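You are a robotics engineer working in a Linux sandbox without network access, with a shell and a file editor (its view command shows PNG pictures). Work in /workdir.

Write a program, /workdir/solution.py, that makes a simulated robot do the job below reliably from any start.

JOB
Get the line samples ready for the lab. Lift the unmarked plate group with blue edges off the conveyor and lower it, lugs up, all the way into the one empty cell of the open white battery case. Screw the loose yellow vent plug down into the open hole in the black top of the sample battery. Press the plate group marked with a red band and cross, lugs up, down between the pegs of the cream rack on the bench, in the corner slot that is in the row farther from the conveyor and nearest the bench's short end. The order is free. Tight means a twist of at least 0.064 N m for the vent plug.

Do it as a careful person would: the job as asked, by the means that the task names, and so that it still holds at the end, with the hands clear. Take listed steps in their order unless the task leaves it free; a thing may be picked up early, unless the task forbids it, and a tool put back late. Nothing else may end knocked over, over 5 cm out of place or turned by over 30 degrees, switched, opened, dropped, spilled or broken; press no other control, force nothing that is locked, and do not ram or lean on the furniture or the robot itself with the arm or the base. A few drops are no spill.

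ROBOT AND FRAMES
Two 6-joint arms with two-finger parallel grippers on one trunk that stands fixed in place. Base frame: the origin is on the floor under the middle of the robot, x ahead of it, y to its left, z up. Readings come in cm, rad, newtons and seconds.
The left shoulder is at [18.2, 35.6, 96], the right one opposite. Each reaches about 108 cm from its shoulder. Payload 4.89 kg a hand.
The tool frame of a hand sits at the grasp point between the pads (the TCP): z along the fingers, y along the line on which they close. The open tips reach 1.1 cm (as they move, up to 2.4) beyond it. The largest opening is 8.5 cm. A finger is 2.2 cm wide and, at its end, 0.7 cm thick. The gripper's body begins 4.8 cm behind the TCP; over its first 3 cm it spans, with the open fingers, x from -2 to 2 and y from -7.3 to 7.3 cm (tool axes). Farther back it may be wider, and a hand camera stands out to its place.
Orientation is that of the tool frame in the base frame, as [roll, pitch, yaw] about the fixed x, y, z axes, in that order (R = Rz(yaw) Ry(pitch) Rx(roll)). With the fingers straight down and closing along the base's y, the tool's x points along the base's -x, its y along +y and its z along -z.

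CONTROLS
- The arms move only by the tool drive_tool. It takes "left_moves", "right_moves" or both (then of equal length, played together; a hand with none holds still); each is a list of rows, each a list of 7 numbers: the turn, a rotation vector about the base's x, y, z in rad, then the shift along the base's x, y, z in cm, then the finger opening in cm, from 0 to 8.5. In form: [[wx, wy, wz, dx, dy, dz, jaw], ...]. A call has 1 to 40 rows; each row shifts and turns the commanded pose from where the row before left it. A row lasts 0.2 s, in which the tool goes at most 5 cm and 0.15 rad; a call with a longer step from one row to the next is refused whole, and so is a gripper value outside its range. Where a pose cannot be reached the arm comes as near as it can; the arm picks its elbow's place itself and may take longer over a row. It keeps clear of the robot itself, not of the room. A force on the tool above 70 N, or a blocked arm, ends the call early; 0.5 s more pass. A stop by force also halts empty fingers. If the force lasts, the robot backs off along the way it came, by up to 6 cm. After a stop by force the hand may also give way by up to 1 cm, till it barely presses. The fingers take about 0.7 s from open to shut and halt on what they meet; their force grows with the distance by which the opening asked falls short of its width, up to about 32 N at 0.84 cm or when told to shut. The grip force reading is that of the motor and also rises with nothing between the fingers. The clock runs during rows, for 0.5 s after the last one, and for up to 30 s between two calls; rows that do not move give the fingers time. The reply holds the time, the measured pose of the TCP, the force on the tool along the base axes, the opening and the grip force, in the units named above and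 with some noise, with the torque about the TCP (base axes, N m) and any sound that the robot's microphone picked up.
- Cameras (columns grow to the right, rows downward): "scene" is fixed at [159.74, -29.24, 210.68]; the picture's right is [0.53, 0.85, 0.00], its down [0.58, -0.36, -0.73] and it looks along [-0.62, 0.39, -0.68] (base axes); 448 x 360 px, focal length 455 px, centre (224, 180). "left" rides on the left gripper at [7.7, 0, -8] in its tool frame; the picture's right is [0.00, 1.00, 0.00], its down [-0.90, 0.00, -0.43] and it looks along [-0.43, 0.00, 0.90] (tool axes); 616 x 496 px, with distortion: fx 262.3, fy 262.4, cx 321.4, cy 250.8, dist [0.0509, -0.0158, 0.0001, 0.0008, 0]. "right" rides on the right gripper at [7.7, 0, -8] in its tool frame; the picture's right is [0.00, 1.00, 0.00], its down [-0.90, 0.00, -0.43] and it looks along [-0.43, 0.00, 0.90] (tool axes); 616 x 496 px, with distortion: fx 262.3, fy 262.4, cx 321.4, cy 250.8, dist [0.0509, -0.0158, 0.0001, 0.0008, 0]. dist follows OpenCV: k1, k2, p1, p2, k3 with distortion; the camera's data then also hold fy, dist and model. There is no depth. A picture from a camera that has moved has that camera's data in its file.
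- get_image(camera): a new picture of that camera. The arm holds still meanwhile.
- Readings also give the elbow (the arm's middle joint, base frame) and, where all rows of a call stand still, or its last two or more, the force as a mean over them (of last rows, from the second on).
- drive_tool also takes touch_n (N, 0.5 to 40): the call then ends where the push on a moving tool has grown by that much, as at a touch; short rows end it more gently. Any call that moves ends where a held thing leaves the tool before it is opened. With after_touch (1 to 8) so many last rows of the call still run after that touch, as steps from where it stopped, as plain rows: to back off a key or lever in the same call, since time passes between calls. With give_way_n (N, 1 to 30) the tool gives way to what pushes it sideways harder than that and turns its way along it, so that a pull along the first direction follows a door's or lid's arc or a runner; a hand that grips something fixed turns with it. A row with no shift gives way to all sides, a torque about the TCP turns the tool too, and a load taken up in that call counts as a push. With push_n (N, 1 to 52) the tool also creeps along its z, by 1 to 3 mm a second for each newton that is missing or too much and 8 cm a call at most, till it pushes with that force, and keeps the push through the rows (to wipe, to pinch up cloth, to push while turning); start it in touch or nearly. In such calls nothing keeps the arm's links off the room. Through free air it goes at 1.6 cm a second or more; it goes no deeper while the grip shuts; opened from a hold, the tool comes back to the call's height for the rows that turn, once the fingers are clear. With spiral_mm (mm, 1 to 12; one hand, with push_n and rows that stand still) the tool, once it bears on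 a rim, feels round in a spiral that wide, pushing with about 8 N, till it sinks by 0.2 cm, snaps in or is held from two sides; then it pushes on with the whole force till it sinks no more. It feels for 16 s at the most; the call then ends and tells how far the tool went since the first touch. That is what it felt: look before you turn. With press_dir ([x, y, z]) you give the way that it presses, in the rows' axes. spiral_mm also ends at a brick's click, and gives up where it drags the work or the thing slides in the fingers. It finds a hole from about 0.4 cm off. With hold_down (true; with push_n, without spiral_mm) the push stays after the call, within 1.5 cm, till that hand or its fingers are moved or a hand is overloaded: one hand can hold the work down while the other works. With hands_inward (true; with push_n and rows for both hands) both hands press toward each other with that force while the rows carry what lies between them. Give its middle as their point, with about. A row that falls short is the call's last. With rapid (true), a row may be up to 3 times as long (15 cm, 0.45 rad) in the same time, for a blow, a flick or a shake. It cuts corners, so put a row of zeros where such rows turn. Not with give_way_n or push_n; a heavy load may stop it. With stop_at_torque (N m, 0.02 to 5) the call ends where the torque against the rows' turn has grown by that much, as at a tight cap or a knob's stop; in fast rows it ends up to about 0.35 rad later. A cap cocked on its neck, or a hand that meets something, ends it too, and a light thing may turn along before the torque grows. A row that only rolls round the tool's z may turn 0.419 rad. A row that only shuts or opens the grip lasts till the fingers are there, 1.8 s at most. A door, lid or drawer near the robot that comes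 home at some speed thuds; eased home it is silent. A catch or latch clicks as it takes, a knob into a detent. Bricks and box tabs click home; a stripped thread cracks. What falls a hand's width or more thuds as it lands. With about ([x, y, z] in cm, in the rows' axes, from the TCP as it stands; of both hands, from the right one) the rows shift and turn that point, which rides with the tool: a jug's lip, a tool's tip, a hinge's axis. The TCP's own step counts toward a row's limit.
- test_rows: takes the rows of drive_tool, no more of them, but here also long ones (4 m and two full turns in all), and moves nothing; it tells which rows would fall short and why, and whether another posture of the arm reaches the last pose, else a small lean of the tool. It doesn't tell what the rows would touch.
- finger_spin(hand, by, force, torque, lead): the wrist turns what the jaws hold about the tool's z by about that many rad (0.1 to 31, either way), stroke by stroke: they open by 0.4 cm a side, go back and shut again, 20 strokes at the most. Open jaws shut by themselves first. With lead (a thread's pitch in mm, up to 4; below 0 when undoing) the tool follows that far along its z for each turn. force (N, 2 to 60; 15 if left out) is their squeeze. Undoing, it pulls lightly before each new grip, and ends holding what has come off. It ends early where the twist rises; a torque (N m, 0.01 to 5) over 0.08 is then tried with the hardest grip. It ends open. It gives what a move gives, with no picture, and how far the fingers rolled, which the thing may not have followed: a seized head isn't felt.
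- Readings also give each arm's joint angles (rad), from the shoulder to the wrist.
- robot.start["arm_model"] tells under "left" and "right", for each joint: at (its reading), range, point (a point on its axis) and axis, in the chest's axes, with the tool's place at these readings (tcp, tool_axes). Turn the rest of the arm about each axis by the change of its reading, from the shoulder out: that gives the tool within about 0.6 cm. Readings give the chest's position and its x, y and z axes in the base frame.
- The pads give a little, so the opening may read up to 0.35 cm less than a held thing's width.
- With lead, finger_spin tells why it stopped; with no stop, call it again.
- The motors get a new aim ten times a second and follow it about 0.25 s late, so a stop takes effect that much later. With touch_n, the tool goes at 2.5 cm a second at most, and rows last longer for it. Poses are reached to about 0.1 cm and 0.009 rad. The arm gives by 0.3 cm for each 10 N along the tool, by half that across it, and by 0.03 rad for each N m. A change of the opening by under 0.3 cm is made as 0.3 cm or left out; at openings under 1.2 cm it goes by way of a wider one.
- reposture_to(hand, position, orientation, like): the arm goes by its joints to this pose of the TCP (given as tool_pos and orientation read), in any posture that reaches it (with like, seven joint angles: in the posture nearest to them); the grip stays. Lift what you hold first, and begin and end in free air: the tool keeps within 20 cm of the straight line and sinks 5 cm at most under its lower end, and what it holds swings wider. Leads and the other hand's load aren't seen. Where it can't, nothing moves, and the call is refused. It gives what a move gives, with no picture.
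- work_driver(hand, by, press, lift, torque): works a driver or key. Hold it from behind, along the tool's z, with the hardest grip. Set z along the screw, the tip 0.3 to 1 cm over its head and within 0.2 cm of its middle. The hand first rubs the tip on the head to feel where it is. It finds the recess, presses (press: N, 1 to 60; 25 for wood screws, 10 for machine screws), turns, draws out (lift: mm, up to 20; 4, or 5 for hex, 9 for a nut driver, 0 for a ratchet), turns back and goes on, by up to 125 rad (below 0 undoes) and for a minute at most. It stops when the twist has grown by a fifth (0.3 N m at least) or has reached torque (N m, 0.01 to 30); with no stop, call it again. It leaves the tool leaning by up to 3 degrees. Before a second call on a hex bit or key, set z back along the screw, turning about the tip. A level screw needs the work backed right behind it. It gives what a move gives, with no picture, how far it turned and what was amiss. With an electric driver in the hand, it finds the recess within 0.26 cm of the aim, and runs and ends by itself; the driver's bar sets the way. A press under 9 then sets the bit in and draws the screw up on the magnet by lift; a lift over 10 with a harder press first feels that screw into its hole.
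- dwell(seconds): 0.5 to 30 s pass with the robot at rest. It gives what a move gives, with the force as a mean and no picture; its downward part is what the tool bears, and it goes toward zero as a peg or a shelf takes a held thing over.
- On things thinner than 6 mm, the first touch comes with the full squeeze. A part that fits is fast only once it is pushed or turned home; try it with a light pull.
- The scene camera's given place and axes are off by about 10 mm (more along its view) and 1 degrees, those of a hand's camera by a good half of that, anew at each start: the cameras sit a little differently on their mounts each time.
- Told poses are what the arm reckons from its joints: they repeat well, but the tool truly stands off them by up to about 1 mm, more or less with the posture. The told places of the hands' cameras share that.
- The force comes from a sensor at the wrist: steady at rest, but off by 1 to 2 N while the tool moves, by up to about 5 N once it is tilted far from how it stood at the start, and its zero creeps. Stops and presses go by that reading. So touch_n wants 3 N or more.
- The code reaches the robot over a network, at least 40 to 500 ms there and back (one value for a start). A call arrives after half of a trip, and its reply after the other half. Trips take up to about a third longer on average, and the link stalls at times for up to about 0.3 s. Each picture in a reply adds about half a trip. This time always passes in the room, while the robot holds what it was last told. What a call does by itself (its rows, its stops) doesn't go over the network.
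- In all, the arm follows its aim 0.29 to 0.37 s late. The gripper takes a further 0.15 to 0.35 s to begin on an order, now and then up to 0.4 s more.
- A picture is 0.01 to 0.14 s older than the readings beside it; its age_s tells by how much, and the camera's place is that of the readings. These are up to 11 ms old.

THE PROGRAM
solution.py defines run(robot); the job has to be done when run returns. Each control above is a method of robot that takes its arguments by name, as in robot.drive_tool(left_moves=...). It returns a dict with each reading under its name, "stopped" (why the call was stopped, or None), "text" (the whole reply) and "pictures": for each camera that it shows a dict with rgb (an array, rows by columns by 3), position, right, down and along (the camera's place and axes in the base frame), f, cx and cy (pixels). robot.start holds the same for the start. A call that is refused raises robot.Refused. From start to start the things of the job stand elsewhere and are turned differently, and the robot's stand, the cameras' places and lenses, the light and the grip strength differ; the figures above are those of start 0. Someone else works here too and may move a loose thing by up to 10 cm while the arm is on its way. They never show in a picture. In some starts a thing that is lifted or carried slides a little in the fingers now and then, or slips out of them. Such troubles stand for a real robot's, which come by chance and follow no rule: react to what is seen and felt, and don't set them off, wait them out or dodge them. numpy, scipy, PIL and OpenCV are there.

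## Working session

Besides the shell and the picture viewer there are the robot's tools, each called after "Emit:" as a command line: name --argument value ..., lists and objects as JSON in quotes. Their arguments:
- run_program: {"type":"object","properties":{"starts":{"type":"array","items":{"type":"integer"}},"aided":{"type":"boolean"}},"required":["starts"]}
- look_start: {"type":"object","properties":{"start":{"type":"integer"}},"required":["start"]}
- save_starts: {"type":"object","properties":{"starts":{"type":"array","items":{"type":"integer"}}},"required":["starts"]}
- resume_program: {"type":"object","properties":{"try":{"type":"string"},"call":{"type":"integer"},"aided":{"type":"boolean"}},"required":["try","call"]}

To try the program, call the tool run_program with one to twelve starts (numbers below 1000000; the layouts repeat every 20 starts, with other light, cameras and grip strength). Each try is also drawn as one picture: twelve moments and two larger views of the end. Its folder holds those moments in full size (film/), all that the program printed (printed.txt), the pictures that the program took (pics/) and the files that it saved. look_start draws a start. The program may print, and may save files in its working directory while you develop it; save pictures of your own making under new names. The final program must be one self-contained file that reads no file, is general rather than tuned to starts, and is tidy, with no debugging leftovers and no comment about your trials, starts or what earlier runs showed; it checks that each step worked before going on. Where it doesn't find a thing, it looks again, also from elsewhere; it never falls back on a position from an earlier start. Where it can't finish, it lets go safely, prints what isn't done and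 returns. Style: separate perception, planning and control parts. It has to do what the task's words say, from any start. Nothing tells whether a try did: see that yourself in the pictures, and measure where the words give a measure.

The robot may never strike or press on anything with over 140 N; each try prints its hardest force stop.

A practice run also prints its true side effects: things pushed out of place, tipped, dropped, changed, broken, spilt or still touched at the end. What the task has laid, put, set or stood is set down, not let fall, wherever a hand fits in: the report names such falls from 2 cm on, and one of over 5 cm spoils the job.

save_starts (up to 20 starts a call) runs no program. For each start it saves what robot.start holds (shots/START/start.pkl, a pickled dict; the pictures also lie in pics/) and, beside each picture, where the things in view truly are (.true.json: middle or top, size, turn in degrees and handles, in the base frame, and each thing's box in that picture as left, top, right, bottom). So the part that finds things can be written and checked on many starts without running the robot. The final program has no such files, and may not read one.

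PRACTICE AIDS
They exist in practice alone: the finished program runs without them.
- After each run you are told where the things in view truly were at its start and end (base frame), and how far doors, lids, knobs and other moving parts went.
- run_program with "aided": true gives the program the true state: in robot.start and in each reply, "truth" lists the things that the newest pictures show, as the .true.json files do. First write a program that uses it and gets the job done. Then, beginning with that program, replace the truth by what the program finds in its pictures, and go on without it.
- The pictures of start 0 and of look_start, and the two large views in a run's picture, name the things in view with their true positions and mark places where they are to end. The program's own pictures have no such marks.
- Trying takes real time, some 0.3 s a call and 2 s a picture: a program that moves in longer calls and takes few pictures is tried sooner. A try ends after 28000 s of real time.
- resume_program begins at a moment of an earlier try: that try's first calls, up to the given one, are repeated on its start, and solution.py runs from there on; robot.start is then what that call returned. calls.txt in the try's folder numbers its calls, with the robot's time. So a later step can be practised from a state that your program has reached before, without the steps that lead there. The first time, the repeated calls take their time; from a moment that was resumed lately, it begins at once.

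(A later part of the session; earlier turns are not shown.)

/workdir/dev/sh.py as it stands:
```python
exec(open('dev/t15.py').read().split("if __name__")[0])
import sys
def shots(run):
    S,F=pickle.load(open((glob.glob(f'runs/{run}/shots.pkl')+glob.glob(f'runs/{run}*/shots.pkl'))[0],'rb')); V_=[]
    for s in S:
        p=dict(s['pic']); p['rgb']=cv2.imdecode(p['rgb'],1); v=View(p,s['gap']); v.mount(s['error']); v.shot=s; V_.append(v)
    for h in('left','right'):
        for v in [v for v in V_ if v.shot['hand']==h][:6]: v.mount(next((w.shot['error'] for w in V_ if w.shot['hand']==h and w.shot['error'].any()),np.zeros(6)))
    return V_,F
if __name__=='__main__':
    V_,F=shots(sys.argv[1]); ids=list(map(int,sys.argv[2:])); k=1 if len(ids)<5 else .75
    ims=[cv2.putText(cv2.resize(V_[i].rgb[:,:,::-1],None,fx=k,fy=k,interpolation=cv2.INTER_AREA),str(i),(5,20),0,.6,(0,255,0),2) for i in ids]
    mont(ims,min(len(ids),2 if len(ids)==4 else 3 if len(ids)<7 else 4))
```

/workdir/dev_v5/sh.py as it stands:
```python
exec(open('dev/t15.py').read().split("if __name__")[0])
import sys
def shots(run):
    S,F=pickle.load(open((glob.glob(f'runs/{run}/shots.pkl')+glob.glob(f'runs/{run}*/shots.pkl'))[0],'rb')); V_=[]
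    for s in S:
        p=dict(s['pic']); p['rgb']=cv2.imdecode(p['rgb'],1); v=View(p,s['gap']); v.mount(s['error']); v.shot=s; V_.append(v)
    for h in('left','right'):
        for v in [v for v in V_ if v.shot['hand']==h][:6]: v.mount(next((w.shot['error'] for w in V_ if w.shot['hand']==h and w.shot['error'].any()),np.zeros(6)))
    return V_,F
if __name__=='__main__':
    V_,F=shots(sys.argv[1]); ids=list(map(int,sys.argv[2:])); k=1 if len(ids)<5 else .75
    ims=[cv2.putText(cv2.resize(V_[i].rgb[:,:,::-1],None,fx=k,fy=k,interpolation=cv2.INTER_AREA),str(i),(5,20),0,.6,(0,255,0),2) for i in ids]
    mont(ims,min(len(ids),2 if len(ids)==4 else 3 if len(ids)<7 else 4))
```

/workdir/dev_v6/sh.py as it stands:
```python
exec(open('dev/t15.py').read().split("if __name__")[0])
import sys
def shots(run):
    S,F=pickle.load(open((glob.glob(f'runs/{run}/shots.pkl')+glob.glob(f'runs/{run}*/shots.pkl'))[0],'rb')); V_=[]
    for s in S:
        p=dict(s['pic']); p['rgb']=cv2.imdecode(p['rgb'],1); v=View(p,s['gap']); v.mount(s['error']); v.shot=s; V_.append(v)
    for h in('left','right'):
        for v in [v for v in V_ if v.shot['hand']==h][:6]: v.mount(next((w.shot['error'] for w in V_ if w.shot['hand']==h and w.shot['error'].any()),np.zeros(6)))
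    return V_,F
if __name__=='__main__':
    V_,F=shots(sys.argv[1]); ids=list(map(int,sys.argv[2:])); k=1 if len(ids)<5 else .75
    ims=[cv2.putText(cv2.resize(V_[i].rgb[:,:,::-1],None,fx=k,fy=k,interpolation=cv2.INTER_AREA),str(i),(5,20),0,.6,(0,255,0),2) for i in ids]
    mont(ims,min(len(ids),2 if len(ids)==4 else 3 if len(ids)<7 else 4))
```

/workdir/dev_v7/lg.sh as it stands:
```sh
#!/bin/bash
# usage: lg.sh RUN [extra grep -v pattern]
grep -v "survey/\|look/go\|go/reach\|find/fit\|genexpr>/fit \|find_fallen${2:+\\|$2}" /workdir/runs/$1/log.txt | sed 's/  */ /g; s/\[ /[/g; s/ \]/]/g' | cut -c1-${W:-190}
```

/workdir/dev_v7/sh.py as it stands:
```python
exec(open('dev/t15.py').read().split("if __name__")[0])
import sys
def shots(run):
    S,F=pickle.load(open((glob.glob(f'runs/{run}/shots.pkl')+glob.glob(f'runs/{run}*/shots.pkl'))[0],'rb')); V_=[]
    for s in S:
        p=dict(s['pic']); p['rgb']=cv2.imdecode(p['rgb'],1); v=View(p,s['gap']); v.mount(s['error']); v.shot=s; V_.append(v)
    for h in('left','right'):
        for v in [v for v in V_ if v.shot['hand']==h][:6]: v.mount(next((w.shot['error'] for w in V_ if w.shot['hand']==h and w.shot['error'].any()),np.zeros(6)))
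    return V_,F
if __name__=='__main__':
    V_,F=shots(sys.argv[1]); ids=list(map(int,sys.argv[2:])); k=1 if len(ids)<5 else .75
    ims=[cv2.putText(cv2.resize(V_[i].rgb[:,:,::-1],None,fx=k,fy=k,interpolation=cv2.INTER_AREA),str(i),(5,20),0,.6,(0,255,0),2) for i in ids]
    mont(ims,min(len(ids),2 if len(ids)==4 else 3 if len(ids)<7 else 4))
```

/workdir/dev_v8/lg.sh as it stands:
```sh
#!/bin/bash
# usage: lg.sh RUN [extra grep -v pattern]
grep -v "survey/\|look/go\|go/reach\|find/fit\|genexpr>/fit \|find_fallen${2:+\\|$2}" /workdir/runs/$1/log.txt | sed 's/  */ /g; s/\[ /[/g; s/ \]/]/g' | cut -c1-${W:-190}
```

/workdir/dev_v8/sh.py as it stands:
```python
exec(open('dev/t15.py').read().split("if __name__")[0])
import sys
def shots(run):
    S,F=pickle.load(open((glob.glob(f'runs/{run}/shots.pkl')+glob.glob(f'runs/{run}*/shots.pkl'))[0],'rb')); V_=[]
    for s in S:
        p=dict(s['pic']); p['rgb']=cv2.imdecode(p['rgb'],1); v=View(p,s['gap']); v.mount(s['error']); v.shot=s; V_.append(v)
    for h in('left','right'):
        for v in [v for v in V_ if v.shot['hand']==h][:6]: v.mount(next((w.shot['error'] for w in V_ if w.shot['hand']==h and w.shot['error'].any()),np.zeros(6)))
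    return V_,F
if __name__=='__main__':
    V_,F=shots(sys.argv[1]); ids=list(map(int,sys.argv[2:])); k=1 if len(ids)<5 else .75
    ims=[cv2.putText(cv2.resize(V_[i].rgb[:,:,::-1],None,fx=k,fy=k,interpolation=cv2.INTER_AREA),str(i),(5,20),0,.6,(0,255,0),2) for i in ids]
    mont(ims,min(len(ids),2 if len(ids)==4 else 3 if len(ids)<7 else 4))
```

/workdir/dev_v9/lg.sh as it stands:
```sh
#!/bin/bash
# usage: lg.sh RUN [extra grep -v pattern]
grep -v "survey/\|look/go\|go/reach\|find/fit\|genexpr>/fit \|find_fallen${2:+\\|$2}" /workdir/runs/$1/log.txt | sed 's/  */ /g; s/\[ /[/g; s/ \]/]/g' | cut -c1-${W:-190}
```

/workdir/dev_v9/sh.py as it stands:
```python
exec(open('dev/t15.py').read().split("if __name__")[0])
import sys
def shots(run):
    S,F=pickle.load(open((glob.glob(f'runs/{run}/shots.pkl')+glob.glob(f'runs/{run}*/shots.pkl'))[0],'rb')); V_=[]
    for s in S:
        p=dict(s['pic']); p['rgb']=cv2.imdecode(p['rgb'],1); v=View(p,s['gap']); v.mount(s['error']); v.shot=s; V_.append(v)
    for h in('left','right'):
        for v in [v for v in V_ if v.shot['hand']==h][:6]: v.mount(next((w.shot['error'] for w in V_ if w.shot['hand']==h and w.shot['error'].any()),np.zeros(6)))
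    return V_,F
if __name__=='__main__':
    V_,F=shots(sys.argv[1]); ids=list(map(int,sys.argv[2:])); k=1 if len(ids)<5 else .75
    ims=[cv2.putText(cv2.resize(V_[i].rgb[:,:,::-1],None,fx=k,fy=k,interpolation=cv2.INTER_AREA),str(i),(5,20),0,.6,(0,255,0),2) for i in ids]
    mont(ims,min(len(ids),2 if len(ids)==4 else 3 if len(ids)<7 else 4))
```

View /workdir/runs/046_start179/film.png

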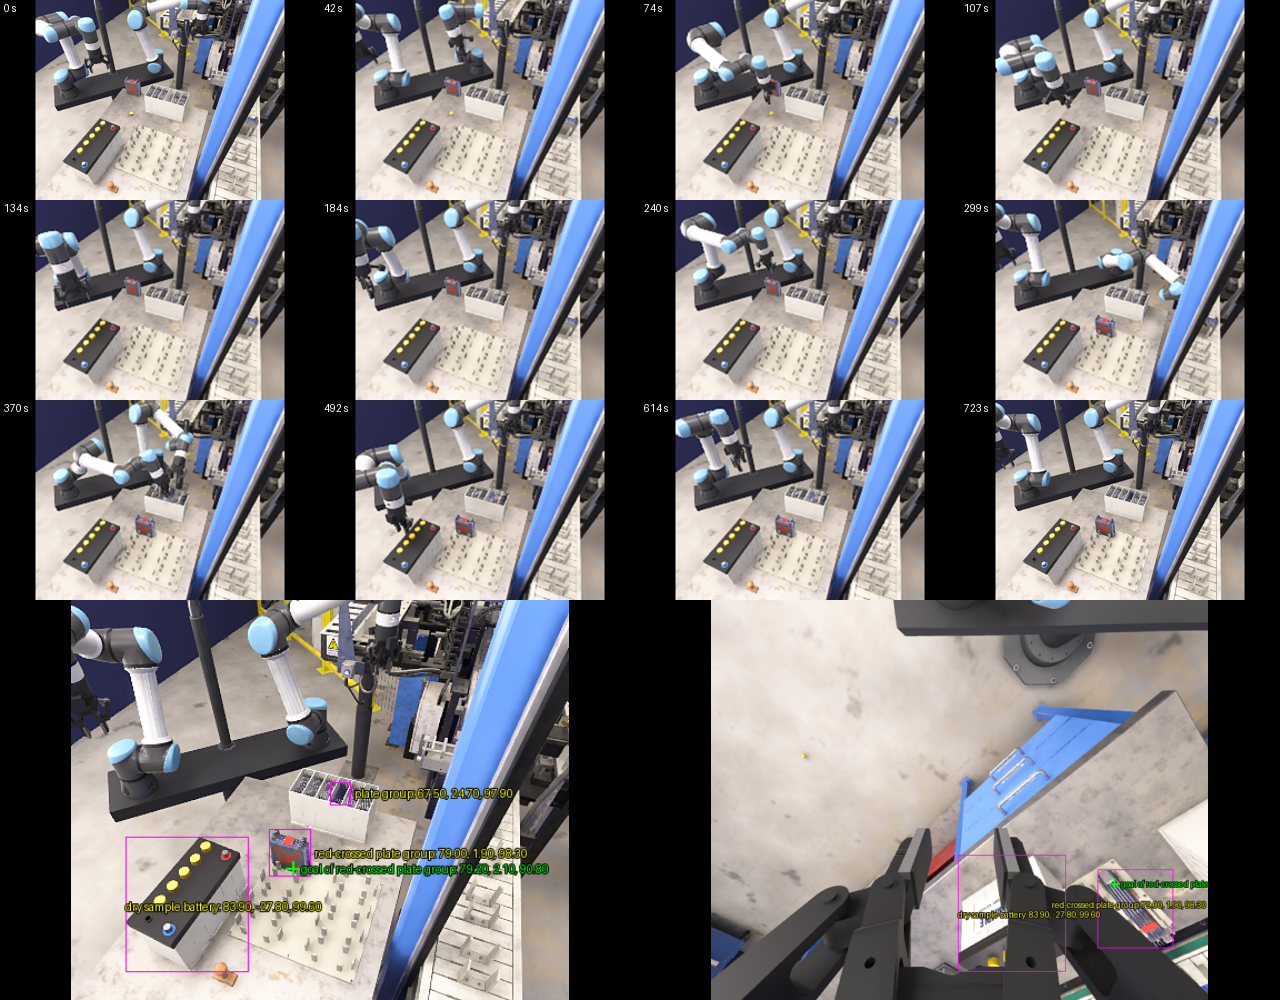

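```bash
cd /workdir; cat dev/s2d_fallen.py; grep -v "fit " runs/046_start179/log.txt | sed 's/  */ /g' | cut -c1-150 | sed -n '22,42p'; ls runs/046_start179/film
```

```text
# ======================================================================================================
# Perception: things that have fallen
# ======================================================================================================

class Space:
    """A block of the room above the bench, without what the known things fill."""
    CELL = 0.7

    def __init__(self, views, screens, low, high):
        self.views, self.screens, self.low = views, screens, np.array([*low, BENCH_Z - 2])
        ranges = (np.arange(a, b, self.CELL) for a, b in zip(self.low, [*high, BENCH_Z + 36]))
        self.grid = np.stack(np.meshgrid(*ranges, indexing='ij'), -1)
        self.empty = self.is_empty(self.grid)

    def is_empty(self, points):
        return np.all([screen.distance(points) > 0.3 for screen in self.screens], axis=0)

    def evidence(self, layer):
        """High where many of the pictures show a colour."""
        total = 0
        for view in self.views:
            pixels = view.project(self.grid)
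            total = total + view.sees(pixels) * sample(relief(view.layer(layer), cv2.MORPH_DILATE, 5), pixels)
        return gaussian_filter((total / len(self.views)) ** 2 * self.empty, 1.0, mode='constant')

    def values(self, evidence, points):
        cells = ((points - self.low) / self.CELL + 0.5).astype(np.intp)
        return evidence.ravel()[np.ravel_multi_index(np.moveaxis(cells, -1, 0), evidence.shape, mode='clip')]

    def peaks(self, evidence, count):
        tops = (evidence == maximum_filter(evidence, 5)) & (evidence > 0.2 * evidence.max())
        return self.grid[tops][np.argsort(-evidence[tops])[:count]]


def climb(rate, middles, random):
    """Poses (middles, axes) that `rate` likes, the best first: random ones at the middles, bettered step by step."""
    axes = Rotation.random(len(middles), random).as_matrix()
    kept = np.argsort(-rate(middles, axes))[:150]
    middles, axes = middles[kept], axes[kept]
    for spread in np.repeat([2.0, 1.4, 1.0, 0.6, 0.3], 3):
        steps = spread * random.normal(size=(40, 6)) * (np.arange(40) > 0)[:, None]
        near = middles[:, None] + steps[:, :3], axes[:, None] @ Rotation.from_rotvec(0.14 * steps[:, 3:]).as_matrix()
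        rates = rate(*near)
        middles, axes = (each[np.arange(len(kept)), rates.argmax(1)] for each in near)
    order = np.argsort(-rates.max(1))
    return middles[order], axes[order]


def find_fallen_group(kind, space):
    """A plate group in any attitude, or None. One that rests on a face is preferred to one that leans."""
    marks = [(space.evidence(layer), np.vstack(points) - kind.size[2] / 2 * UP) for layer in ('violet', 'red')
             if (points := [part.points[::3] for part in kind.model if part.layer == layer])]

    def rate(middles, axes):
        sunk = BENCH_Z - 0.7 - middles[..., 2] + np.abs(axes[..., 2, :]) @ (kind.size - LUG_HEIGHT * UP) / 2
        return sum(space.values(evidence, middles[..., None, :] + points @ axes.swapaxes(-1, -2)).mean(-1)
                   for evidence, points in marks) - 0.02 * sunk.clip(0)

    def fit(box, turns):
        return fit_edges(space.views, kind.model, box.foot, box.axes, np.r_[1.4, 1.4, 1.4, turns], space.screens)

    random, boxes = np.random.default_rng(0), []
    blobs = space.peaks(gaussian_filter(sum(evidence for evidence, _ in marks), 5, mode='constant'), 3)
    for blob in blobs:
        for middle, axes in zip(*climb(rate, blob + random.normal(0, 3.5, (20000, 3)), random)):
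            box = Box.around(middle, axes, kind.size)
            if all(np.linalg.norm(box.foot - known.foot) > 2.5 or abs(box.axes[:, 0] @ known.axes[:, 0]) < 0.95
                   for known in boxes):
                boxes.append(box)
    boxes = sorted(boxes, key=lambda box: -rate(box.middle, box.axes))[:12]
    leaning = sorted((fit(box, [10, 10, 10]) for box in boxes), key=lambda fit: -fit.score)[:3]
    rated = []
    for box in (each.box(kind.size) for each in leaning):
        upright = np.eye(3)[np.abs(box.axes[2]).argmax()]
        righting = Rotation.align_vectors([UP], [box.axes @ upright * np.sign(box.axes[2] @ upright)])[0]
        resting = Box.around(box.middle, righting.as_matrix() @ box.axes, kind.size)
        rated += [(1.0, fit(box, [6, 6, 6])), (1.1, fit(resting, 6 * upright))]
    return kind.best(rated)


def with_open_end_as_foot(plug, views):
    """The plug is a cap, dull inside. An end that no picture shows counts as half as bright as its wall."""
    def shine(point, outward):
        seen = [(view, view.project(point)) for view in views
                if outward @ (view.place - point) > 0.2 * np.linalg.norm(view.place - point)]
        return [sample(view.layer('yellow') * view.layer('light'), pixel) for view, pixel in seen if view.sees(pixel)]

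    axis = plug.axes[:, 2]
    wall = shine(plug.middle + (PLUG_RADIUS * UP if abs(axis[2]) < 0.5 else 0.8 * UP + 1.2 * END), UP) or [0.0]
    foot, top = (np.mean(shine(plug.middle + side * axis * PLUG_HEIGHT / 2, side * axis) or 0.5 * np.mean(wall))
                 for side in (-1, 1))
    return plug if foot < top else plug.end_for_end


def find_fallen_plug(kind, space):
    """The vent plug on an end or on its side, or None. One that rests on the bench is preferred."""
    attitudes, rated = [(np.eye(3), 0)] + [(pitched(heading, 90), 20) for heading in range(0, 180, 30)], []
    for peak, (axes, swing) in itertools.product(space.peaks(space.evidence('yellow'), 8), attitudes):
        box = Box.around(peak, axes, kind.size)
        starts = [(1.0, box.foot, np.ones(3))]
        if box.bottom < BENCH_Z + 2:
            starts.append((1.1, box.foot + (BENCH_Z - box.bottom) * UP, 1 - np.abs(axes[2]).round()))
        rated += [(rating, fit_edges(space.views, kind.model, foot, axes, [*1.2 * free, swing, 0, 0], space.screens))
                  for rating, foot, free in starts]
    plug = kind.best((rating, fit) for rating, fit in rated if space.is_empty(fit.box(kind.size).middle))
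    return plug and with_open_end_as_foot(plug, space.views)


def find_fallen(kind, space):
    return (find_fallen_plug if kind is LOOSE_PLUG else find_fallen_group)(kind, space)


#39 81 r bring/take/grip [59.42 -1.48 92.69] 57/9.7 F [ 0.5 0.6 -0.1] T [-0.09 0.08 -0.03] g 2.66 44.3 
#40 86 r bring/lift/move [ 59.49 -1.45 113.68] 57/10.1 F [ 0.4 0.6 -0.6] T [-0.07 0.03 -0.04] g 2.66 43.7 
#41 89 r go/reach/move [ 71.82 -16.41 114.29] 47/10.3 F [ 0. 0.8 -0.1] T [-0.12 0.01 -0.02] g 0.0 28.5 stopped in row 8 (right hand): the held thing l
PRINT Trying to screw the vent plug into the sample battery: the right hand stopped in row 8 (right hand): the held thing left the tool; the commanded
#42 90 r recover/grip [ 71.85 -16.44 114.3 ] 47/10.2 F [0. 1. 0.4] T [-0.17 0.02 -0.02] g 0.0 28.6 heard: thud, thud, thud, thud
#43 93 r let_go/let_go/grip [ 71.85 -16.44 114.3 ] 47/10.2 F [-0.1 0.8 0.3] T [-0.13 0. -0.02] g 3.66 0.0 
#44 94 r recover/move [ 71.83 -16.44 121.3 ] 47/10.3 F [ 0.5 0.8 -0.6] T [-0.11 0.04 -0.02] g 3.66 0.0 
#45 96 r go/reach/move [ 71.86 -16.37 120. ] 21/4.8 F [0.1 0.3 0.4] T [-0.04 0.02 -0.01] g 3.66 0.0 
#47 98 r go/reach/move [ 71.81 -16.35 119.91] 71/5.2 F [ 0.3 -0.1 0.4] T [0.01 0.05 0.01] g 3.66 0.1 
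#49 102 r go/reach/move [ 71.81 -16.47 119.95] -29/4.8 F [-0.1 0.4 0. ] T [-0.08 -0.03 0.01] g 3.66 0.1 
#51 107 r go/reach/move [ 71.86 -16.5 119.89] 121/5.0 F [ 0.5 0.1 -0.1] T [0. 0.05 0.01] g 3.66 0.0 
#53 114 r go/reach/move [ 71.86 -16.52 119.86] -79/5.3 F [-0.1 0.3 0.1] T [-0.05 -0.04 0. ] g 3.66 0.0 
#55 120 r go/reach/move [ 82.87 -27.19 122.56] -30/14.8 F [-0.2 0.8 0.3] T [-0.15 -0.03 -0.01] g 3.66 0.0 
#57 123 r go/reach/move [ 83.23 -28.88 122.65] 50/15.0 F [ 0.3 0.7 -0.2] T [-0.11 0.06 -0.02] g 3.66 0.1 
#59 126 r go/reach/move [ 45.92 -17.13 137.93] 5/0.2 F [-0.3 0.4 -0.1] T [-0.05 -0.03 -0.02] g 8.47 0.1 
#61 130 r go/reach/move [ 43.99 -5.09 131.95] 80/-15.0 F [-0.4 -0.3 -0.2] T [ 0.03 -0.11 0.05] g 8.47 0.0 
#63 132 r go/reach/move [ 61.9 -3.2 127.99] 50/0.0 F [ 0.1 0.2 -0.3] T [-0.07 -0.01 -0.01] g 8.47 0.1 
#65 134 r go/reach/move [ 75.87 -27.21 130.03] 5/14.8 F [ 0.7 1. -0.1] T [-0.16 0.09 -0.04] g 8.47 0.0 
#67 137 r go/reach/move [ 65.88 -33.08 132.05] -55/10.2 F [-0.2 0.7 0.3] T [-0.1 -0.05 0.01] g 8.47 0.1 
#69 140 r go/reach/move [ 47.84 -13.11 128.95] -110/-9.9 F [ 0.5 0. -0.3] T [ 0.03 0.04 -0.02] g 8.47 0.1 
#71 150 r go/reach/move [ 45. -19.93 137.95] 10/0.1 F [-0.3 0.1 0. ] T [-0.03 -0.04 -0.02] g 8.47 0.0 
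00_0s.png
01_42s.png
02_74s.png
03_107s.png
04_134s.png
05_184s.png
06_240s.png
07_299s.png
08_370s.png
09_492s.png
10_614s.png
11_723s.png
```

```bash
cd /workdir; python dev/sh.py 046_start179 17 18 19 20 21 22
```

```text
(no output)
```

View /workdir/v/a.png

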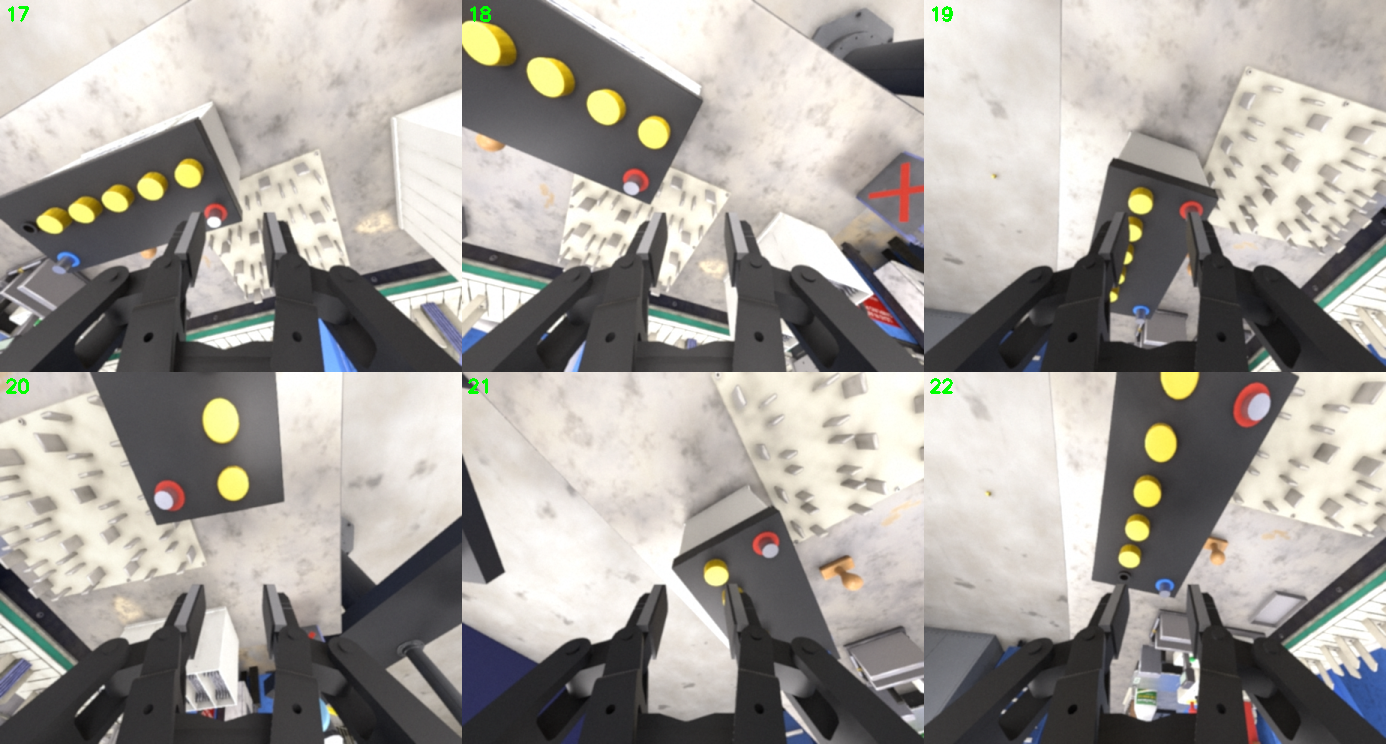

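```bash
cd /workdir; grep -v "fit " runs/046_start172/log.txt | sed 's/  */ /g' | cut -c1-170 | sed -n '/^#89 /,/^#105 /p'; echo;  grep -v "fit " runs/046_start175/log.txt | sed 's/  */ /g' | cut -c1-170 | grep -n "work/take/grip" ; W=200 dev/lg.sh 046_start175 | sed -n '/work\/take\/grip/,$p' | head -24; python dev/sh.py 046_start172 24 25 26 27 28 60
```

```text
#89 206 r work/take/grip [ 46.56 -5.91 101.06] 45/20.2 F [ 2.1 2.7 -0.7] T [ 0.24 -0.52 -0.05] g 3.91 39.7 
#90 208 r work/lift/move [ 46.45 -5.9 104.91] 45/20.1 F [ 0.1 1.1 -13.3] T [-0.1 -0.05 -0.02] g 3.91 39.6 
#91 211 r go/reach/move [ 73.61 -17.71 105.34] 45/19.4 F [-5.2 2.2 2.3] T [0.2 0.59 0.06] g 3.94 40.8 
#92 212 r go/reach/move [ 73.82 -17.53 110.09] 45/20.3 F [ 0.3 1.4 -13.2] T [-0.12 -0.06 -0.04] g 3.81 40.2 
#93 215 r go/reach/move [ 86.54 -4.82 110.53] 45/20.3 F [ 0. 1.2 -9.9] T [-0.08 -0.1 -0.03] g 3.81 40.5 
#95 220 l go/reach/move [ 78.34 1.96 123.45] -40/25.0 F [-1. -1.1 -0.2] T [ 0.14 -0.12 0.12] g 8.53 0.1 
#97 224 l go/reach/move [ 74.34 -4.03 112.94] -5/50.0 F [-0.9 0.5 1.2] T [-0.03 0.12 -0.02] g 8.53 0.1 
#100 230 l go/reach/move [ 37.99 54.97 130.11] -0/0.6 F [-0.3 -0.3 -0.1] T [ 0.05 -0.02 0.01] g 8.53 0.2 
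#101 231 r press_in/reach/move [ 87.63 -3.55 114.05] 45/20.5 F [ 0.5 0.9 -0.2] T [-0.11 0.06 0. ] g 0.0 24.0 stopped in row 4 (right hand): the held thing left the tool; 
PRINT Trying to press the red-marked plate group into the rack: the right hand stopped in row 4 (right hand): the held thing left the tool; the commanded pose is now the 
#102 233 r recover/grip [ 87.64 -3.55 114.03] 45/20.4 F [ 0.3 1. -0.6] T [-0.13 0.02 -0.01] g 0.0 26.6 
#103 235 r recover/let_go/grip [ 87.64 -3.55 114.03] 45/20.4 F [ 0.1 0.9 -0.6] T [-0.11 0. -0.01] g 7.04 0.0 
#104 237 r let_go/back_off/move [ 87.61 -3.6 115.39] 45/20.9 F [-0.4 1.1 -0.6] T [-0.14 -0.06 -0.03] g 7.04 0.0 
#105 239 r recover/move [ 83.75 -7.48 122.41] 45/21.0 F [ 0.2 1.6 -0.6] T [-0.19 0.02 -0.03] g 7.04 0.1 

101:#142 339 r work/take/grip [ 42.44 -2.85 101.01] -134/-20.0 F [0.1 0.5 0.3] T [0.01 0.12 0.05] g 3.95 43.9 
129:#180 458 l work/take/grip [106.74 53.29 104.67] 45/49.9 F [-0.4 -0.5 -0.3] T [ 0.06 -0.1 0.13] g 3.8 45.1 
#142 339 r work/take/grip [42.44 -2.85 101.01] -134/-20.0 F [0.1 0.5 0.3] T [0.01 0.12 0.05] g 3.95 43.9 
#143 341 r work/lift/move [42.54 -2.81 104.91] -134/-20.0 F [0.2 0.5 -11.4] T [-0.05 0.03 -0.03] g 3.95 44.1 
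PRINT Trying to press the red-marked plate group into the rack: the right hand stopped in row 7 (right hand): the held thing left the tool; the commanded pose is now the measured one.
#147 356 r recover/grip [79.26 2.35 115.03] -135/-20.1 F [0.5 0.3 0.3] T [-0.04 0.12 0.] g 0.0 33.3 
#148 359 r recover/let_go/grip [79.26 2.35 115.04] -135/-20.1 F [0.4 0.2 0.3] T [-0.03 0.09 0.] g 7.0 0.0 
#149 361 r recover/move [79.27 2.35 121.98] -135/-20.1 F [0. -1.1 -0.2] T [0.17 0.02 0.01] g 7.0 0.0 
 fit refit/fit [48, 49] [77.25 0.84 90.88] 43.5 pitch 0.3 moved [0.05 -0. -0.09] 0.68/0.59/355 
PRINT Trying to press the red-marked plate group into the rack: no grip reaches the red-marked plate group as it stands or lies.
#166 430 r recover/grip [73.9 4.18 114.42] 34/10.1 F [0.6 -0.3 0.1] T [0.04 0.09 -0.01] g 7.0 0.0 
#167 431 r recover/let_go/grip [73.9 4.18 114.42] 34/10.1 F [0.2 -0.1 0.] T [0.01 0.04 -0.01] g 7.0 0.2 
 fit refit/fit [50, 51] [68.35 13.21 90.] 45.0 pitch -0.0 moved [0.06 0.1 0.] 0.81/0.55/526 
 fit refit/fit [52, 53] [107.51 54.07 92.] 45.3 pitch -0.0 moved [-0.12 0. 0.] 0.79/0.75/298 
 fit confirm/fit [54] [107.47 53.99 92.] 45.0 pitch -0.0 moved [-0.09 -0.02 0.] 0.85/0.81/114 
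#179 456 l take/meets/shift [106.73 53.32 104.6] 45/49.9 F [0.2 -0.8 0.1] T [0.08 0.01 0.14] g 7.05 0.0 {'touch_n': 6} 
#180 458 l work/take/grip [106.74 53.29 104.67] 45/49.9 F [-0.4 -0.5 -0.3] T [0.06 -0.1 0.13] g 3.8 45.1 
#181 465 l work/lift/move [99.48 45.74 122.56] 45/50.0 F [0.2 -0.2 -11.5] T [-0.11 0.14 0.07] g 3.8 44.8 
 fit line_up/fit_held [55, 56, 57] [69.96 14.75 109.89] -45.0 pitch 0.1 moved [-0.05 0.04 -0.27] 0.73/0.70/326 
 fit line_up/fit_held [55, 56, 57] [69.96 14.75 109.93] -45.0 pitch 0.1 moved [-0.05 0.03 0.77] 0.73/0.70/326 
 fit line_up/fit_held [55, 56, 57] [69.95 14.75 108.16] -45.0 pitch 0.1 moved [-0.05 0.03 0.] 0.60/0.55/323 
 fit line_up/fit_held [55, 56, 57] [69.95 14.74 108.02] -45.0 pitch 0.1 moved [-0.05 0.03 0.87] 0.61/0.55/324 
 fit line_up/fit_held [55, 56, 57] [69.95 14.74 106.62] -45.0 pitch 0.1 moved [-0.05 0.03 0.47] 0.52/0.46/327 
 fit line_up/fit_held [55, 56, 57] [74.73 9.99 112.21] -44.8 pitch -36.3 moved [-2.41 0.04 -0.52] 0.16/0.14/380 
 fit line_up/fit_held [55, 56, 57] [74.4 10.16 112.48] -44.9 pitch -18.2 moved [0.58 -0.08 0.15] 0.21/0.16/347 
 fit line_up/fit_held [55, 56, 57] [70.04 14.67 109.86] -45.0 pitch -0.8 moved [-2.99 0.04 -0.9] 0.70/0.66/326 
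```

View /workdir/v/a.png

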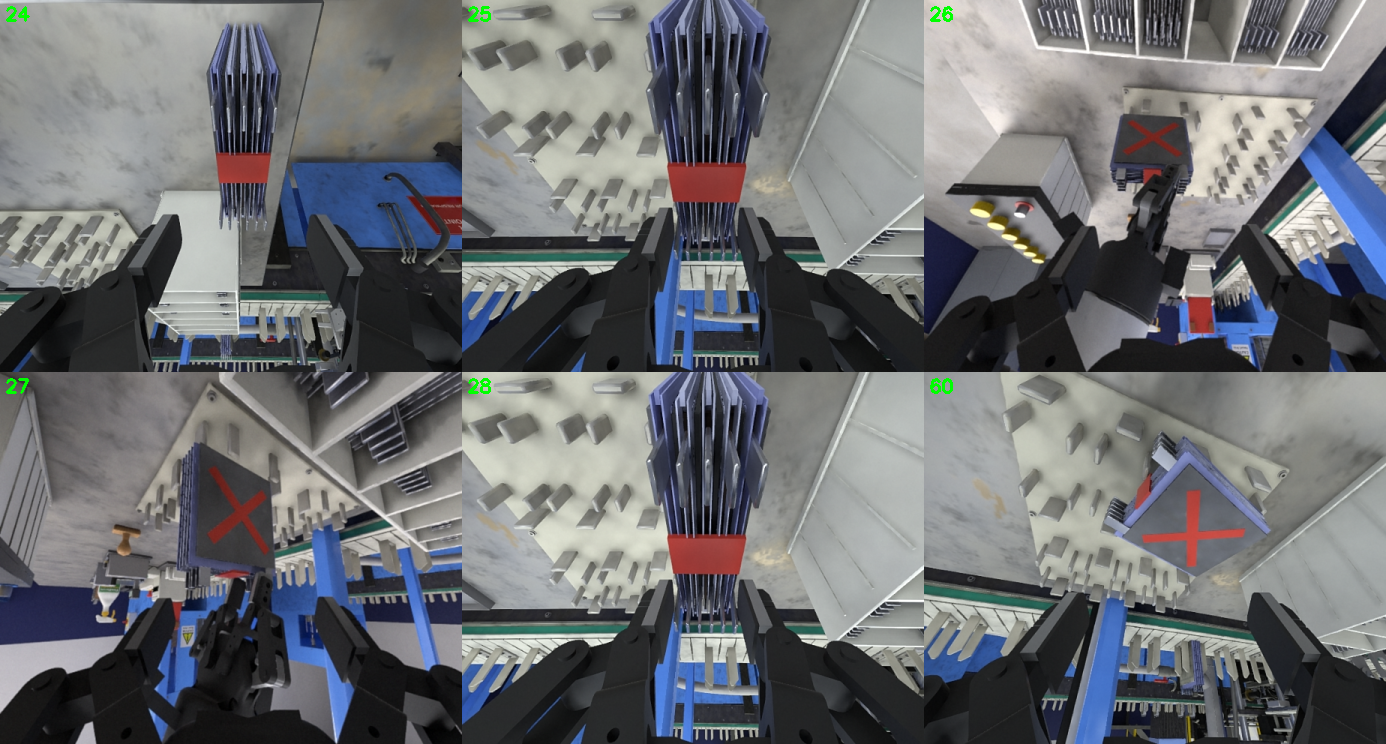

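```bash
cd /workdir; for d in runs/03[4-9]_* runs/04[0-6]_*; do if grep -q "Trying" $d/printed.txt 2>/dev/null; then echo "== $d: $(tail -1 $d/printed.txt | cut -c1-80)"; grep "left the tool" $d/log.txt 2>/dev/null| grep -v PRINT | sed 's/  */ /g' | cut -c1-110; grep Trying $d/printed.txt | grep -v "left the tool" | cut -c1-150 | uniq; fi; done; grep -v "fit " runs/046_start175/log.txt | sed 's/  */ /g' | cut -c1-170 | sed -n '/^#143 /,/^#147 /p'
```

```text
== runs/035_start98: True
#72 402 r prepare/shift/move [ 71.81 -12.8 104.34] 132/-13.8 F [-0.5 -0.6 1.1] T [ 0.09 -0.03 0.04] g 0.0 34.6
Trying to press the red-marked plate group into the rack: the fingers met something on their way to the red-marked plate group.
== runs/036_start102: The job is done.
Trying to press the red-marked plate group into the rack: the group met a peg on its way to the slot.
== runs/036_start107: The job is done.
== runs/036_start109: Not done: press the red-marked plate group into the rack.
Trying to press the red-marked plate group into the rack: the right hand fell 0.4 cm short of its aim.
Trying to press the red-marked plate group into the rack: the group does not show at the bottom of its slot.
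Trying to press the red-marked plate group into the rack: no grip reaches the red-marked plate group as it stands or lies.
== runs/036_start111: The job is done.
== runs/037_start102: The job is done.
#86 215 r go/reach/move [ 73.77 -0.81 110.62] 45/20.1 F [ 2.3 -0.7 1.2] T [0.03 0.33 0.14] g 0.0 20.8 stopped 
#109 291 r go/reach/move [ 77.73 3.53 110.68] 45/20.0 F [ 2.7 -0.8 -0.1] T [0.08 0.34 0.14] g 2.76 2.0 stopped
#110 292 r recover/grip [ 77.74 3.53 110.66] 45/20.0 F [ 2.5 -0.6 -0.4] T [0.07 0.29 0.12] g 0.0 21.3 stopped 
== runs/037_start109: Not done: press the red-marked plate group into the rack.
#43 101 r go/reach/move [ 69.68 -15.17 115.01] 11/25.1 F [ 0.4 0.4 -1.3] T [-0.04 -0.04 -0.01] g 0.0 17.1 stop
#365 857 r go/reach/move [ 51.04 -14.16 110.69] -134/-70.3 F [ 0.1 -0.8 -5.7] T [ 0.6 -0.55 0.09] g 0.0 15.0 s
#401 964 r go/reach/move [ 62.26 -10.36 116.26] -53/-28.5 F [-0.2 0. -0.8] T [ 0.04 0.02 -0.02] g 0.0 14.6 sto
#478 1122 r go/reach/move [ 82.85 -6.13 123.15] 28/19.9 F [-0.4 0.5 -0.9] T [-0.03 -0.1 0. ] g 0.0 15.5 stoppe
Trying to screw the vent plug into the sample battery: no grip reaches the loose vent plug as it stands or lies.
Trying to press the red-marked plate group into the rack: the right hand fell 0.6 cm short of its aim.
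Trying to press the red-marked plate group into the rack: the red-marked plate group does not show in the hand as it should.
Trying to press the red-marked plate group into the rack: the red-marked plate group does not go in.
Trying to press the red-marked plate group into the rack: the red-marked plate group was not found.
== runs/038_start116: The job is done.
#84 212 r work/lift/move [ 48.61 3.46 107.73] 45/20.2 F [-0.1 0.5 1.4] T [-0.12 0.04 -0.03] g 0.0 2.1 stopped 
#107 284 r go/reach/move [ 76.52 -7.48 111.01] 45/20.2 F [0.4 2.4 2.2] T [-0.14 -0.1 -0.1 ] g 1.37 23.4 stoppe
#109 287 r go/reach/move [ 64.32 -2.72 110.83] 45/20.1 F [0.6 0.4 1.2] T [-0.1 0.13 0.02] g 0.0 18.7 stopped i
== runs/038_start119: The job is done.
#40 82 r bring/lift/move [59.37 -1.46 97.54] 57/9.9 F [-0.8 -0.8 -0.2] T [ 0.11 -0.11 -0.02] g 0.0 18.8 stoppe
#136 278 l work/lift/move [103.21 56.87 109.81] 44/49.6 F [-1.5 0.1 -1.5] T [ 0.21 -0.33 -0.05] g 2.81 0.0 sto
== runs/038_start121: The job is done.
#87 200 r go/reach/move [ 68.65 -6.7 122.15] 45/19.8 F [0.5 0.6 0.8] T [-0.1 0.11 -0.02] g 0.0 29.6 stopped in
== runs/038_start122: The job is done.
#40 88 r bring/lift/move [ 62.9 -4.94 109.65] 53/4.9 F [-0.2 0.2 0.2] T [-0.02 -0.02 -0.02] g 0.0 20.1 stopped
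== runs/038_start129: The job is done.
Trying to press the red-marked plate group into the rack: the group does not go down between the pegs.
== runs/039_start142: The job is done.
#86 196 r go/reach/move [ 82.84 -1.2 110.71] 45/19.8 F [-1.1 -0.8 -0.7] T [ 0.15 -0.18 0.01] g 0.48 2.1 stoppe
#132 316 r go/reach/move [ 67.5 -16.77 114.74] 45/35.3 F [-0.6 -0.5 -1.6] T [ 0.14 -0.15 0.02] g 0.0 24.3 stop
#154 386 r go/reach/move [ 69.69 -10.76 111.69] 5/13.8 F [ 0. 0. -0.9] T [ 0.02 -0.05 0.01] g 0.24 1.5 stopped
Trying to press the red-marked plate group into the rack: the red-marked plate group does not show in the hand as it should.
== runs/039_start148: Not done: screw the vent plug into the sample battery.
#41 100 r go/reach/move [ 54.76 -12.64 113.73] 73/20.5 F [-0.4 -0.1 -0.7] T [ 0.03 -0.07 -0.03] g 0.0 23.2 sto
#67 161 r bring/lift/move [ 63.24 -18.54 113.48] 142/-0.2 F [-0.5 0.2 -0.6] T [-0.03 -0.07 -0.01] g 0.0 22.1 s
#138 325 r go/reach/move [ 63.26 -18.56 114.17] 142/0.1 F [ 0.2 0.3 -0.8] T [-0.05 0.03 -0.02] g 0.0 23.4 stop
#181 427 r go/reach/move [ 58.7 -18.74 113.52] 142/-0.2 F [-0.6 0.4 -0.3] T [-0.07 -0.09 -0.01] g 0.0 22.7 sto
Trying to screw the vent plug into the sample battery: no grip reaches the loose vent plug as it stands or lies.
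== runs/039_start150: Not done: press the red-marked plate group into the rack.
#89 206 r go/reach/move [ 50.09 -2.84 110.67] 45/20.1 F [-1.3 0.4 -0.4] T [-0.07 -0.19 -0.1 ] g 0.0 28.6 stopp
Trying to press the red-marked plate group into the rack: the red-marked plate group was not found.
== runs/040_start148: Not done: screw the vent plug into the sample battery.
Trying to screw the vent plug into the sample battery: no free way for the right hand.
== runs/041_start148:   what():  std::bad_alloc
#55 250 r shift/meets/shift [50.42 -7.54 93.09] -90/35.1 F [-0.3 1.9 -0.3] T [-0.26 0.01 0.04] g 0.0 24.6 {'to
#153 499 r go/reach/move [ 59.31 -2.83 110.61] 45/20.2 F [ 0.1 -0.1 -0.4] T [ 0.02 -0.03 -0.01] g 0.0 23.0 sto
#202 622 l work/lift/move [ 99.78 60.38 116.93] 45/50.3 F [-1.7 1.6 -0.5] T [-0.11 -0.22 -0.25] g 0.0 24.6 sto
#228 689 l work/lift/move [ 99.49 60.34 109.55] 43/50.1 F [-2. 1.2 -0.2] T [-0.11 -0.23 -0.23] g 0.0 24.5 stop
#254 758 l work/lift/move [ 99.35 60.04 109.95] 43/50.2 F [-1.3 1.2 -0.7] T [-0.09 -0.21 -0.2 ] g 0.0 25.2 sto
== runs/042_start165: The job is done.
Trying to press the red-marked plate group into the rack: the right hand fell 0.9 cm short of its aim.
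== runs/042_start168: The job is done.
#109 241 l work/lift/move [ 99.67 60.4 109.91] 45/50.3 F [ 0.6 -1.2 0.8] T [0.07 0.17 0.09] g 2.45 1.9 stopped
Trying to lower the blue-edged plate group into the case: the blue-edged plate group does not show where it stood.
== runs/044_start1: [{'name': 'vent plug', 'centre': [82.3, -25.5, 108.2], 'size': [2.7, 2.7, 1.6], 
Trying to screw the vent plug into the sample battery: no free way for the right hand.
== runs/045_start161: [{'name': 'vent plug', 'centre': [82.2, -25.6, 108.2], 'size': [2.7, 2.7, 1.6], 
Trying to screw the vent plug into the sample battery: the plug stands 0.2 cm too high.
== runs/046_start172: Not done: press the red-marked plate group into the rack.
#101 231 r press_in/reach/move [ 87.63 -3.55 114.05] 45/20.5 F [ 0.5 0.9 -0.2] T [-0.11 0.06 0. ] g 0.0 24.0 s
Trying to press the red-marked plate group into the rack: no grip reaches the red-marked plate group as it stands or lies.
== runs/046_start175: Not done: press the red-marked plate group into the rack.
#41 99 r go/reach/move [ 72.27 -5.75 113.77] 58/20.0 F [0.6 0.4 0.1] T [-0.05 0.08 0. ] g 0.0 33.9 stopped in 
#146 355 r go/reach/move [ 79.26 2.35 115.04] -135/-20.2 F [0.7 0.7 1. ] T [-0.13 0.17 0. ] g 2.65 1.8 stopped
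Trying to press the red-marked plate group into the rack: no grip reaches the red-marked plate group as it stands or lies.
== runs/046_start179: Not done: screw the vent plug into the sample battery.
#41 89 r go/reach/move [ 71.82 -16.41 114.29] 47/10.3 F [ 0. 0.8 -0.1] T [-0.12 0.01 -0.02] g 0.0 28.5 stopped
Trying to screw the vent plug into the sample battery: the loose vent plug was not found.
Trying to screw the vent plug into the sample battery: the right hand stopped in row 4 (right hand): the force on the tool passed its limit at 70 N (t
Trying to screw the vent plug into the sample battery: the loose vent plug was not found.
#143 341 r work/lift/move [ 42.54 -2.81 104.91] -134/-20.0 F [ 0.2 0.5 -11.4] T [-0.05 0.03 -0.03] g 3.95 44.1 
#144 348 r go/reach/move [ 42.58 -11.84 104.92] -135/-20.1 F [ 0.8 0.6 -12. ] T [-0.01 0.09 -0.01] g 3.88 40.7 
#145 352 r go/reach/move [ 72.29 -6.88 127.01] -134/-19.9 F [ 0. -0.4 -12. ] T [ 0.12 -0.03 -0.01] g 3.88 40.8 
#146 355 r go/reach/move [ 79.26 2.35 115.04] -135/-20.2 F [0.7 0.7 1. ] T [-0.13 0.17 0. ] g 2.65 1.8 stopped in row 7 (right hand): the held thing left the tool; the co
PRINT Trying to press the red-marked plate group into the rack: the right hand stopped in row 7 (right hand): the held thing left the tool; the commanded pose is now the 
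#147 356 r recover/grip [ 79.26 2.35 115.03] -135/-20.1 F [0.5 0.3 0.3] T [-0.04 0.12 0. ] g 0.0 33.3 
```

```bash
cd /workdir; cat dev/t20.py; cat dev/x3.py; cat dev/x6.py; cat dev/t48.py
```

```text
exec(open('dev/data.py').read())
import json,sys
def layout(s):
    T={}; plugs=[]
    for f in glob.glob(f'shots/{s}/pics/*.true.json'):
        d=json.load(open(f)); d=d if isinstance(d,list) else d.get('things',d)
        for t in d:
            T[t['name']]=t
    slot=at_height(T['plate group']['centre']-56.8*U-21.7*V,90.8); b=T['dry sample battery']
    blue=Box(at_height(T['plate group']['centre'],92),45,WITH_LUGS)
    red=at_height(T['red-crossed plate group']['centre'],90) if 'red-crossed plate group' in T else slot+[-39.6,-.7,-.8]
    return dict(slot=Box(slot,45,WITH_LUGS),rack=Box(slot+10.25*U-11.25*V-.8*UP,45,RACK),blue=blue,red=Box(red,45,WITH_LUGS),case=Box(red+[26.2,16.3,0],45,CASE),
      bat=Box(at_height(b['centre'],90),b['yaw']+90,SAMPLE_BATTERY.size),plug=Box(at_height(slot-16.5*U+11.45*V,90),0,LOOSE_PLUG.size))
def laden(G): return np.vstack([hand_spheres(G.width),np.c_[G.hold.point+GROUP_SPHERES[:,:3]@G.hold.axes.T,GROUP_SPHERES[:,3]]])
if __name__=='__main__':
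  for s in range(20):
    L=layout(s); F=furniture(L['rack'],L['blue']); t=time.time(); o=[]
    def tr(f):
        try: return f()
        except Trouble as e: return str(e)
    obs=F+[L['case'],L['rack']]+battery_parts(L['bat'])
    m=plan_transfer('right',BENCH_GRIPS,both_ways(L['red']),both_ways(L['slot']),obs); G=m.grip
    a=G.pose('right',m.thing).shifted(4*UP)
    b=G.pose('right',m.target).shifted(8.8*UP); o.append('%.1f/%.1f'%assess('right',[b,b.shifted(-3.2*UP)],laden(G),obs[:-1])); w=tr(lambda:route('right',a,b,laden(G),obs,True))
    o+=[(m.thing.heading,G.local.tilt,round(13.3-float(G.local.point[2]),1),G.opening,m.target.heading),w if isinstance(w,str) else [(*p.point.round().astype(int).tolist(),int(p.heading)) for p in w[:-1]]]
    r=plan_plug('right',L['plug'],L['bat'].point(CELL_X[0],VENT_Y,BATTERY[2]),F+[L['case'],L['red'],L['rack']]+battery_parts(L['bat'],CELL_X[0])); o.append(r and 't%d pick %d %d..%d'%(r.tilt,r.pick.thing.heading,r.first,r.last))
    g=L['blue']
    while (m:=plan_belt_grip('left',g,L['blue'],F+[L['case']])) is None:
        P=plan_drag('left',g,L['blue'],F+[L['case']]); o.append('drag t%d'%(P.grip.local.tilt)); g=P.target
    print(s,*o,'%.1fs'%(time.time()-t))


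# injected drops (practice only)
_rng=np.random.default_rng(); _done=set(); DROP=('red','loo')
_carry=Step.carry
def carry(self,goal):
    k=self.kind.name[:3]
    if k in DROP and k not in _done:
        _done.add(k); a=self.arm; p=self.place
        if k=='loo':
            C=[unwound('right',Pose(self.way_up[0].point+z*UP+at_height(_rng.normal(0,2,3),0),h,t)) for z in (2,3,4) for h in range(0,360,15) for t in (80,-80)]
            C=[c for c in C if min(assess('right',[c],hand_spheres(6),self.obstacles()))>.6]; low=C[_rng.integers(min(len(C),6))]
            p.go('right',low); a.grip(6.0); a.shift(2*UP); a.grip(0)
        else:
            way=route(self.hand,a.pose,unwound(self.hand,goal),p.shapes[self.hand],p.obstacles(self.hand,self.kind),True)
            P=along([a.pose]+way,2.5,6); n=max(2,int(len(P)*(_rng.uniform(.55,1) if k=='blu' else _rng.uniform(.1,.7))))
            pts,ax=stacked([a.pose]+P[:n]); turns=Rotation.from_matrix(ax[1:]@ax[:-1].transpose(0,2,1)).as_rotvec()
            rows=np.c_[turns,np.diff(pts,axis=0),np.zeros(n)]
            roll=_rng.choice([-1,1])*.1*direction(P[n-1].heading)*ROLL
            rows=np.vstack([rows,[[*roll,0,0,0,0]]*3])
            for f in range(0,len(rows),40): a.call('drive_tool',**{self.hand+'_moves':rows[f:f+40].tolist()})
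            a.grip(6.0); a.shift(3*UP); a.grip(0); a.drive(np.array([-roll]*3),np.zeros((3,3)))
        print('DROP',k,self.held()[0].round(1)); raise Trouble('dropped')
    _carry(self,goal)
ROLL=1.6
Step.carry=carry
_tr=Workplace.trace
def trace(self,hand,kind,foot):
    _tr(self,hand,kind,foot); b=self.places.get(kind)
    nm={'red':'red-crossed plate group','blu':'plate group','loo':'vent plug'}[kind.name[:3]]
    T=[(t['centre'],t['yaw'],t['tilt']) for t in _st['truth'] if t['name']==nm]
    print('TRACE',None if b is None else (b.middle.round(1),round(b.heading),round(b.tilt)),'true',sorted(T,key=lambda t:abs(t[0][2]-108.2))[-1:])
Workplace.trace=trace
_sh=Step.shift
def shift(self,m):
    print('SHIFT',self.kind.name[:3],'path' if m.path else 'air','tilt %.0f->%.0f'%(m.thing.tilt,m.target.tilt),m.thing.middle.round(),m.target.middle.round(),'grip',m.grip.local.heading,m.grip.local.tilt,m.grip.opening); _sh(self,m)
Step.shift=shift
LoadBlueGroup.complete=lambda self:True

def _r(robot):
    place = Workplace(robot)
    place.places[SAMPLE_BATTERY]=Box(np.array([70.83,-23.15,90.]),178.8,SAMPLE_BATTERY.size)
    step=ScrewInPlug(place); step.vent=CELL_X[0]; step.grip=plug_grip(0); step.plan=PlugPlan(Move(None,step.grip),47,-23); step.twist=.39
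    print(step.complete())
    place.look('right',step.hole(),24,0,[0],[])
    print([t for t in _st['truth'] if 'plug' in t['name'] and np.linalg.norm(t['centre']-step.hole())<3])
exec(open('dev/t20.py').read().split("if __name__")[0])
for s in range(20):
    L=layout(s); F=furniture(L['rack'],L['blue']); t=time.time(); g=L['blue']
    while (m:=plan_belt_grip('left',g,L['blue'],F+[L['case']])) is None:
        g=plan_drag('left',g,L['blue'],F+[L['case']]).target
    G=m.grip; a=plan_lift('left',G.pose('left',m.thing),18)[-1]
    cell=Box(L['case'].point(CELL_X[3],0,20),-45,WITH_LUGS); b=G.hold.pose_for('left',cell)
    w=route('left',a,b,laden(G),F+[L['case'],L['rack']],True)
    print(s,a.point,b.point,[(*p.point.round().astype(int).tolist(),int(p.heading)) for p in w[:-1]],'%.1f'%(time.time()-t))
```

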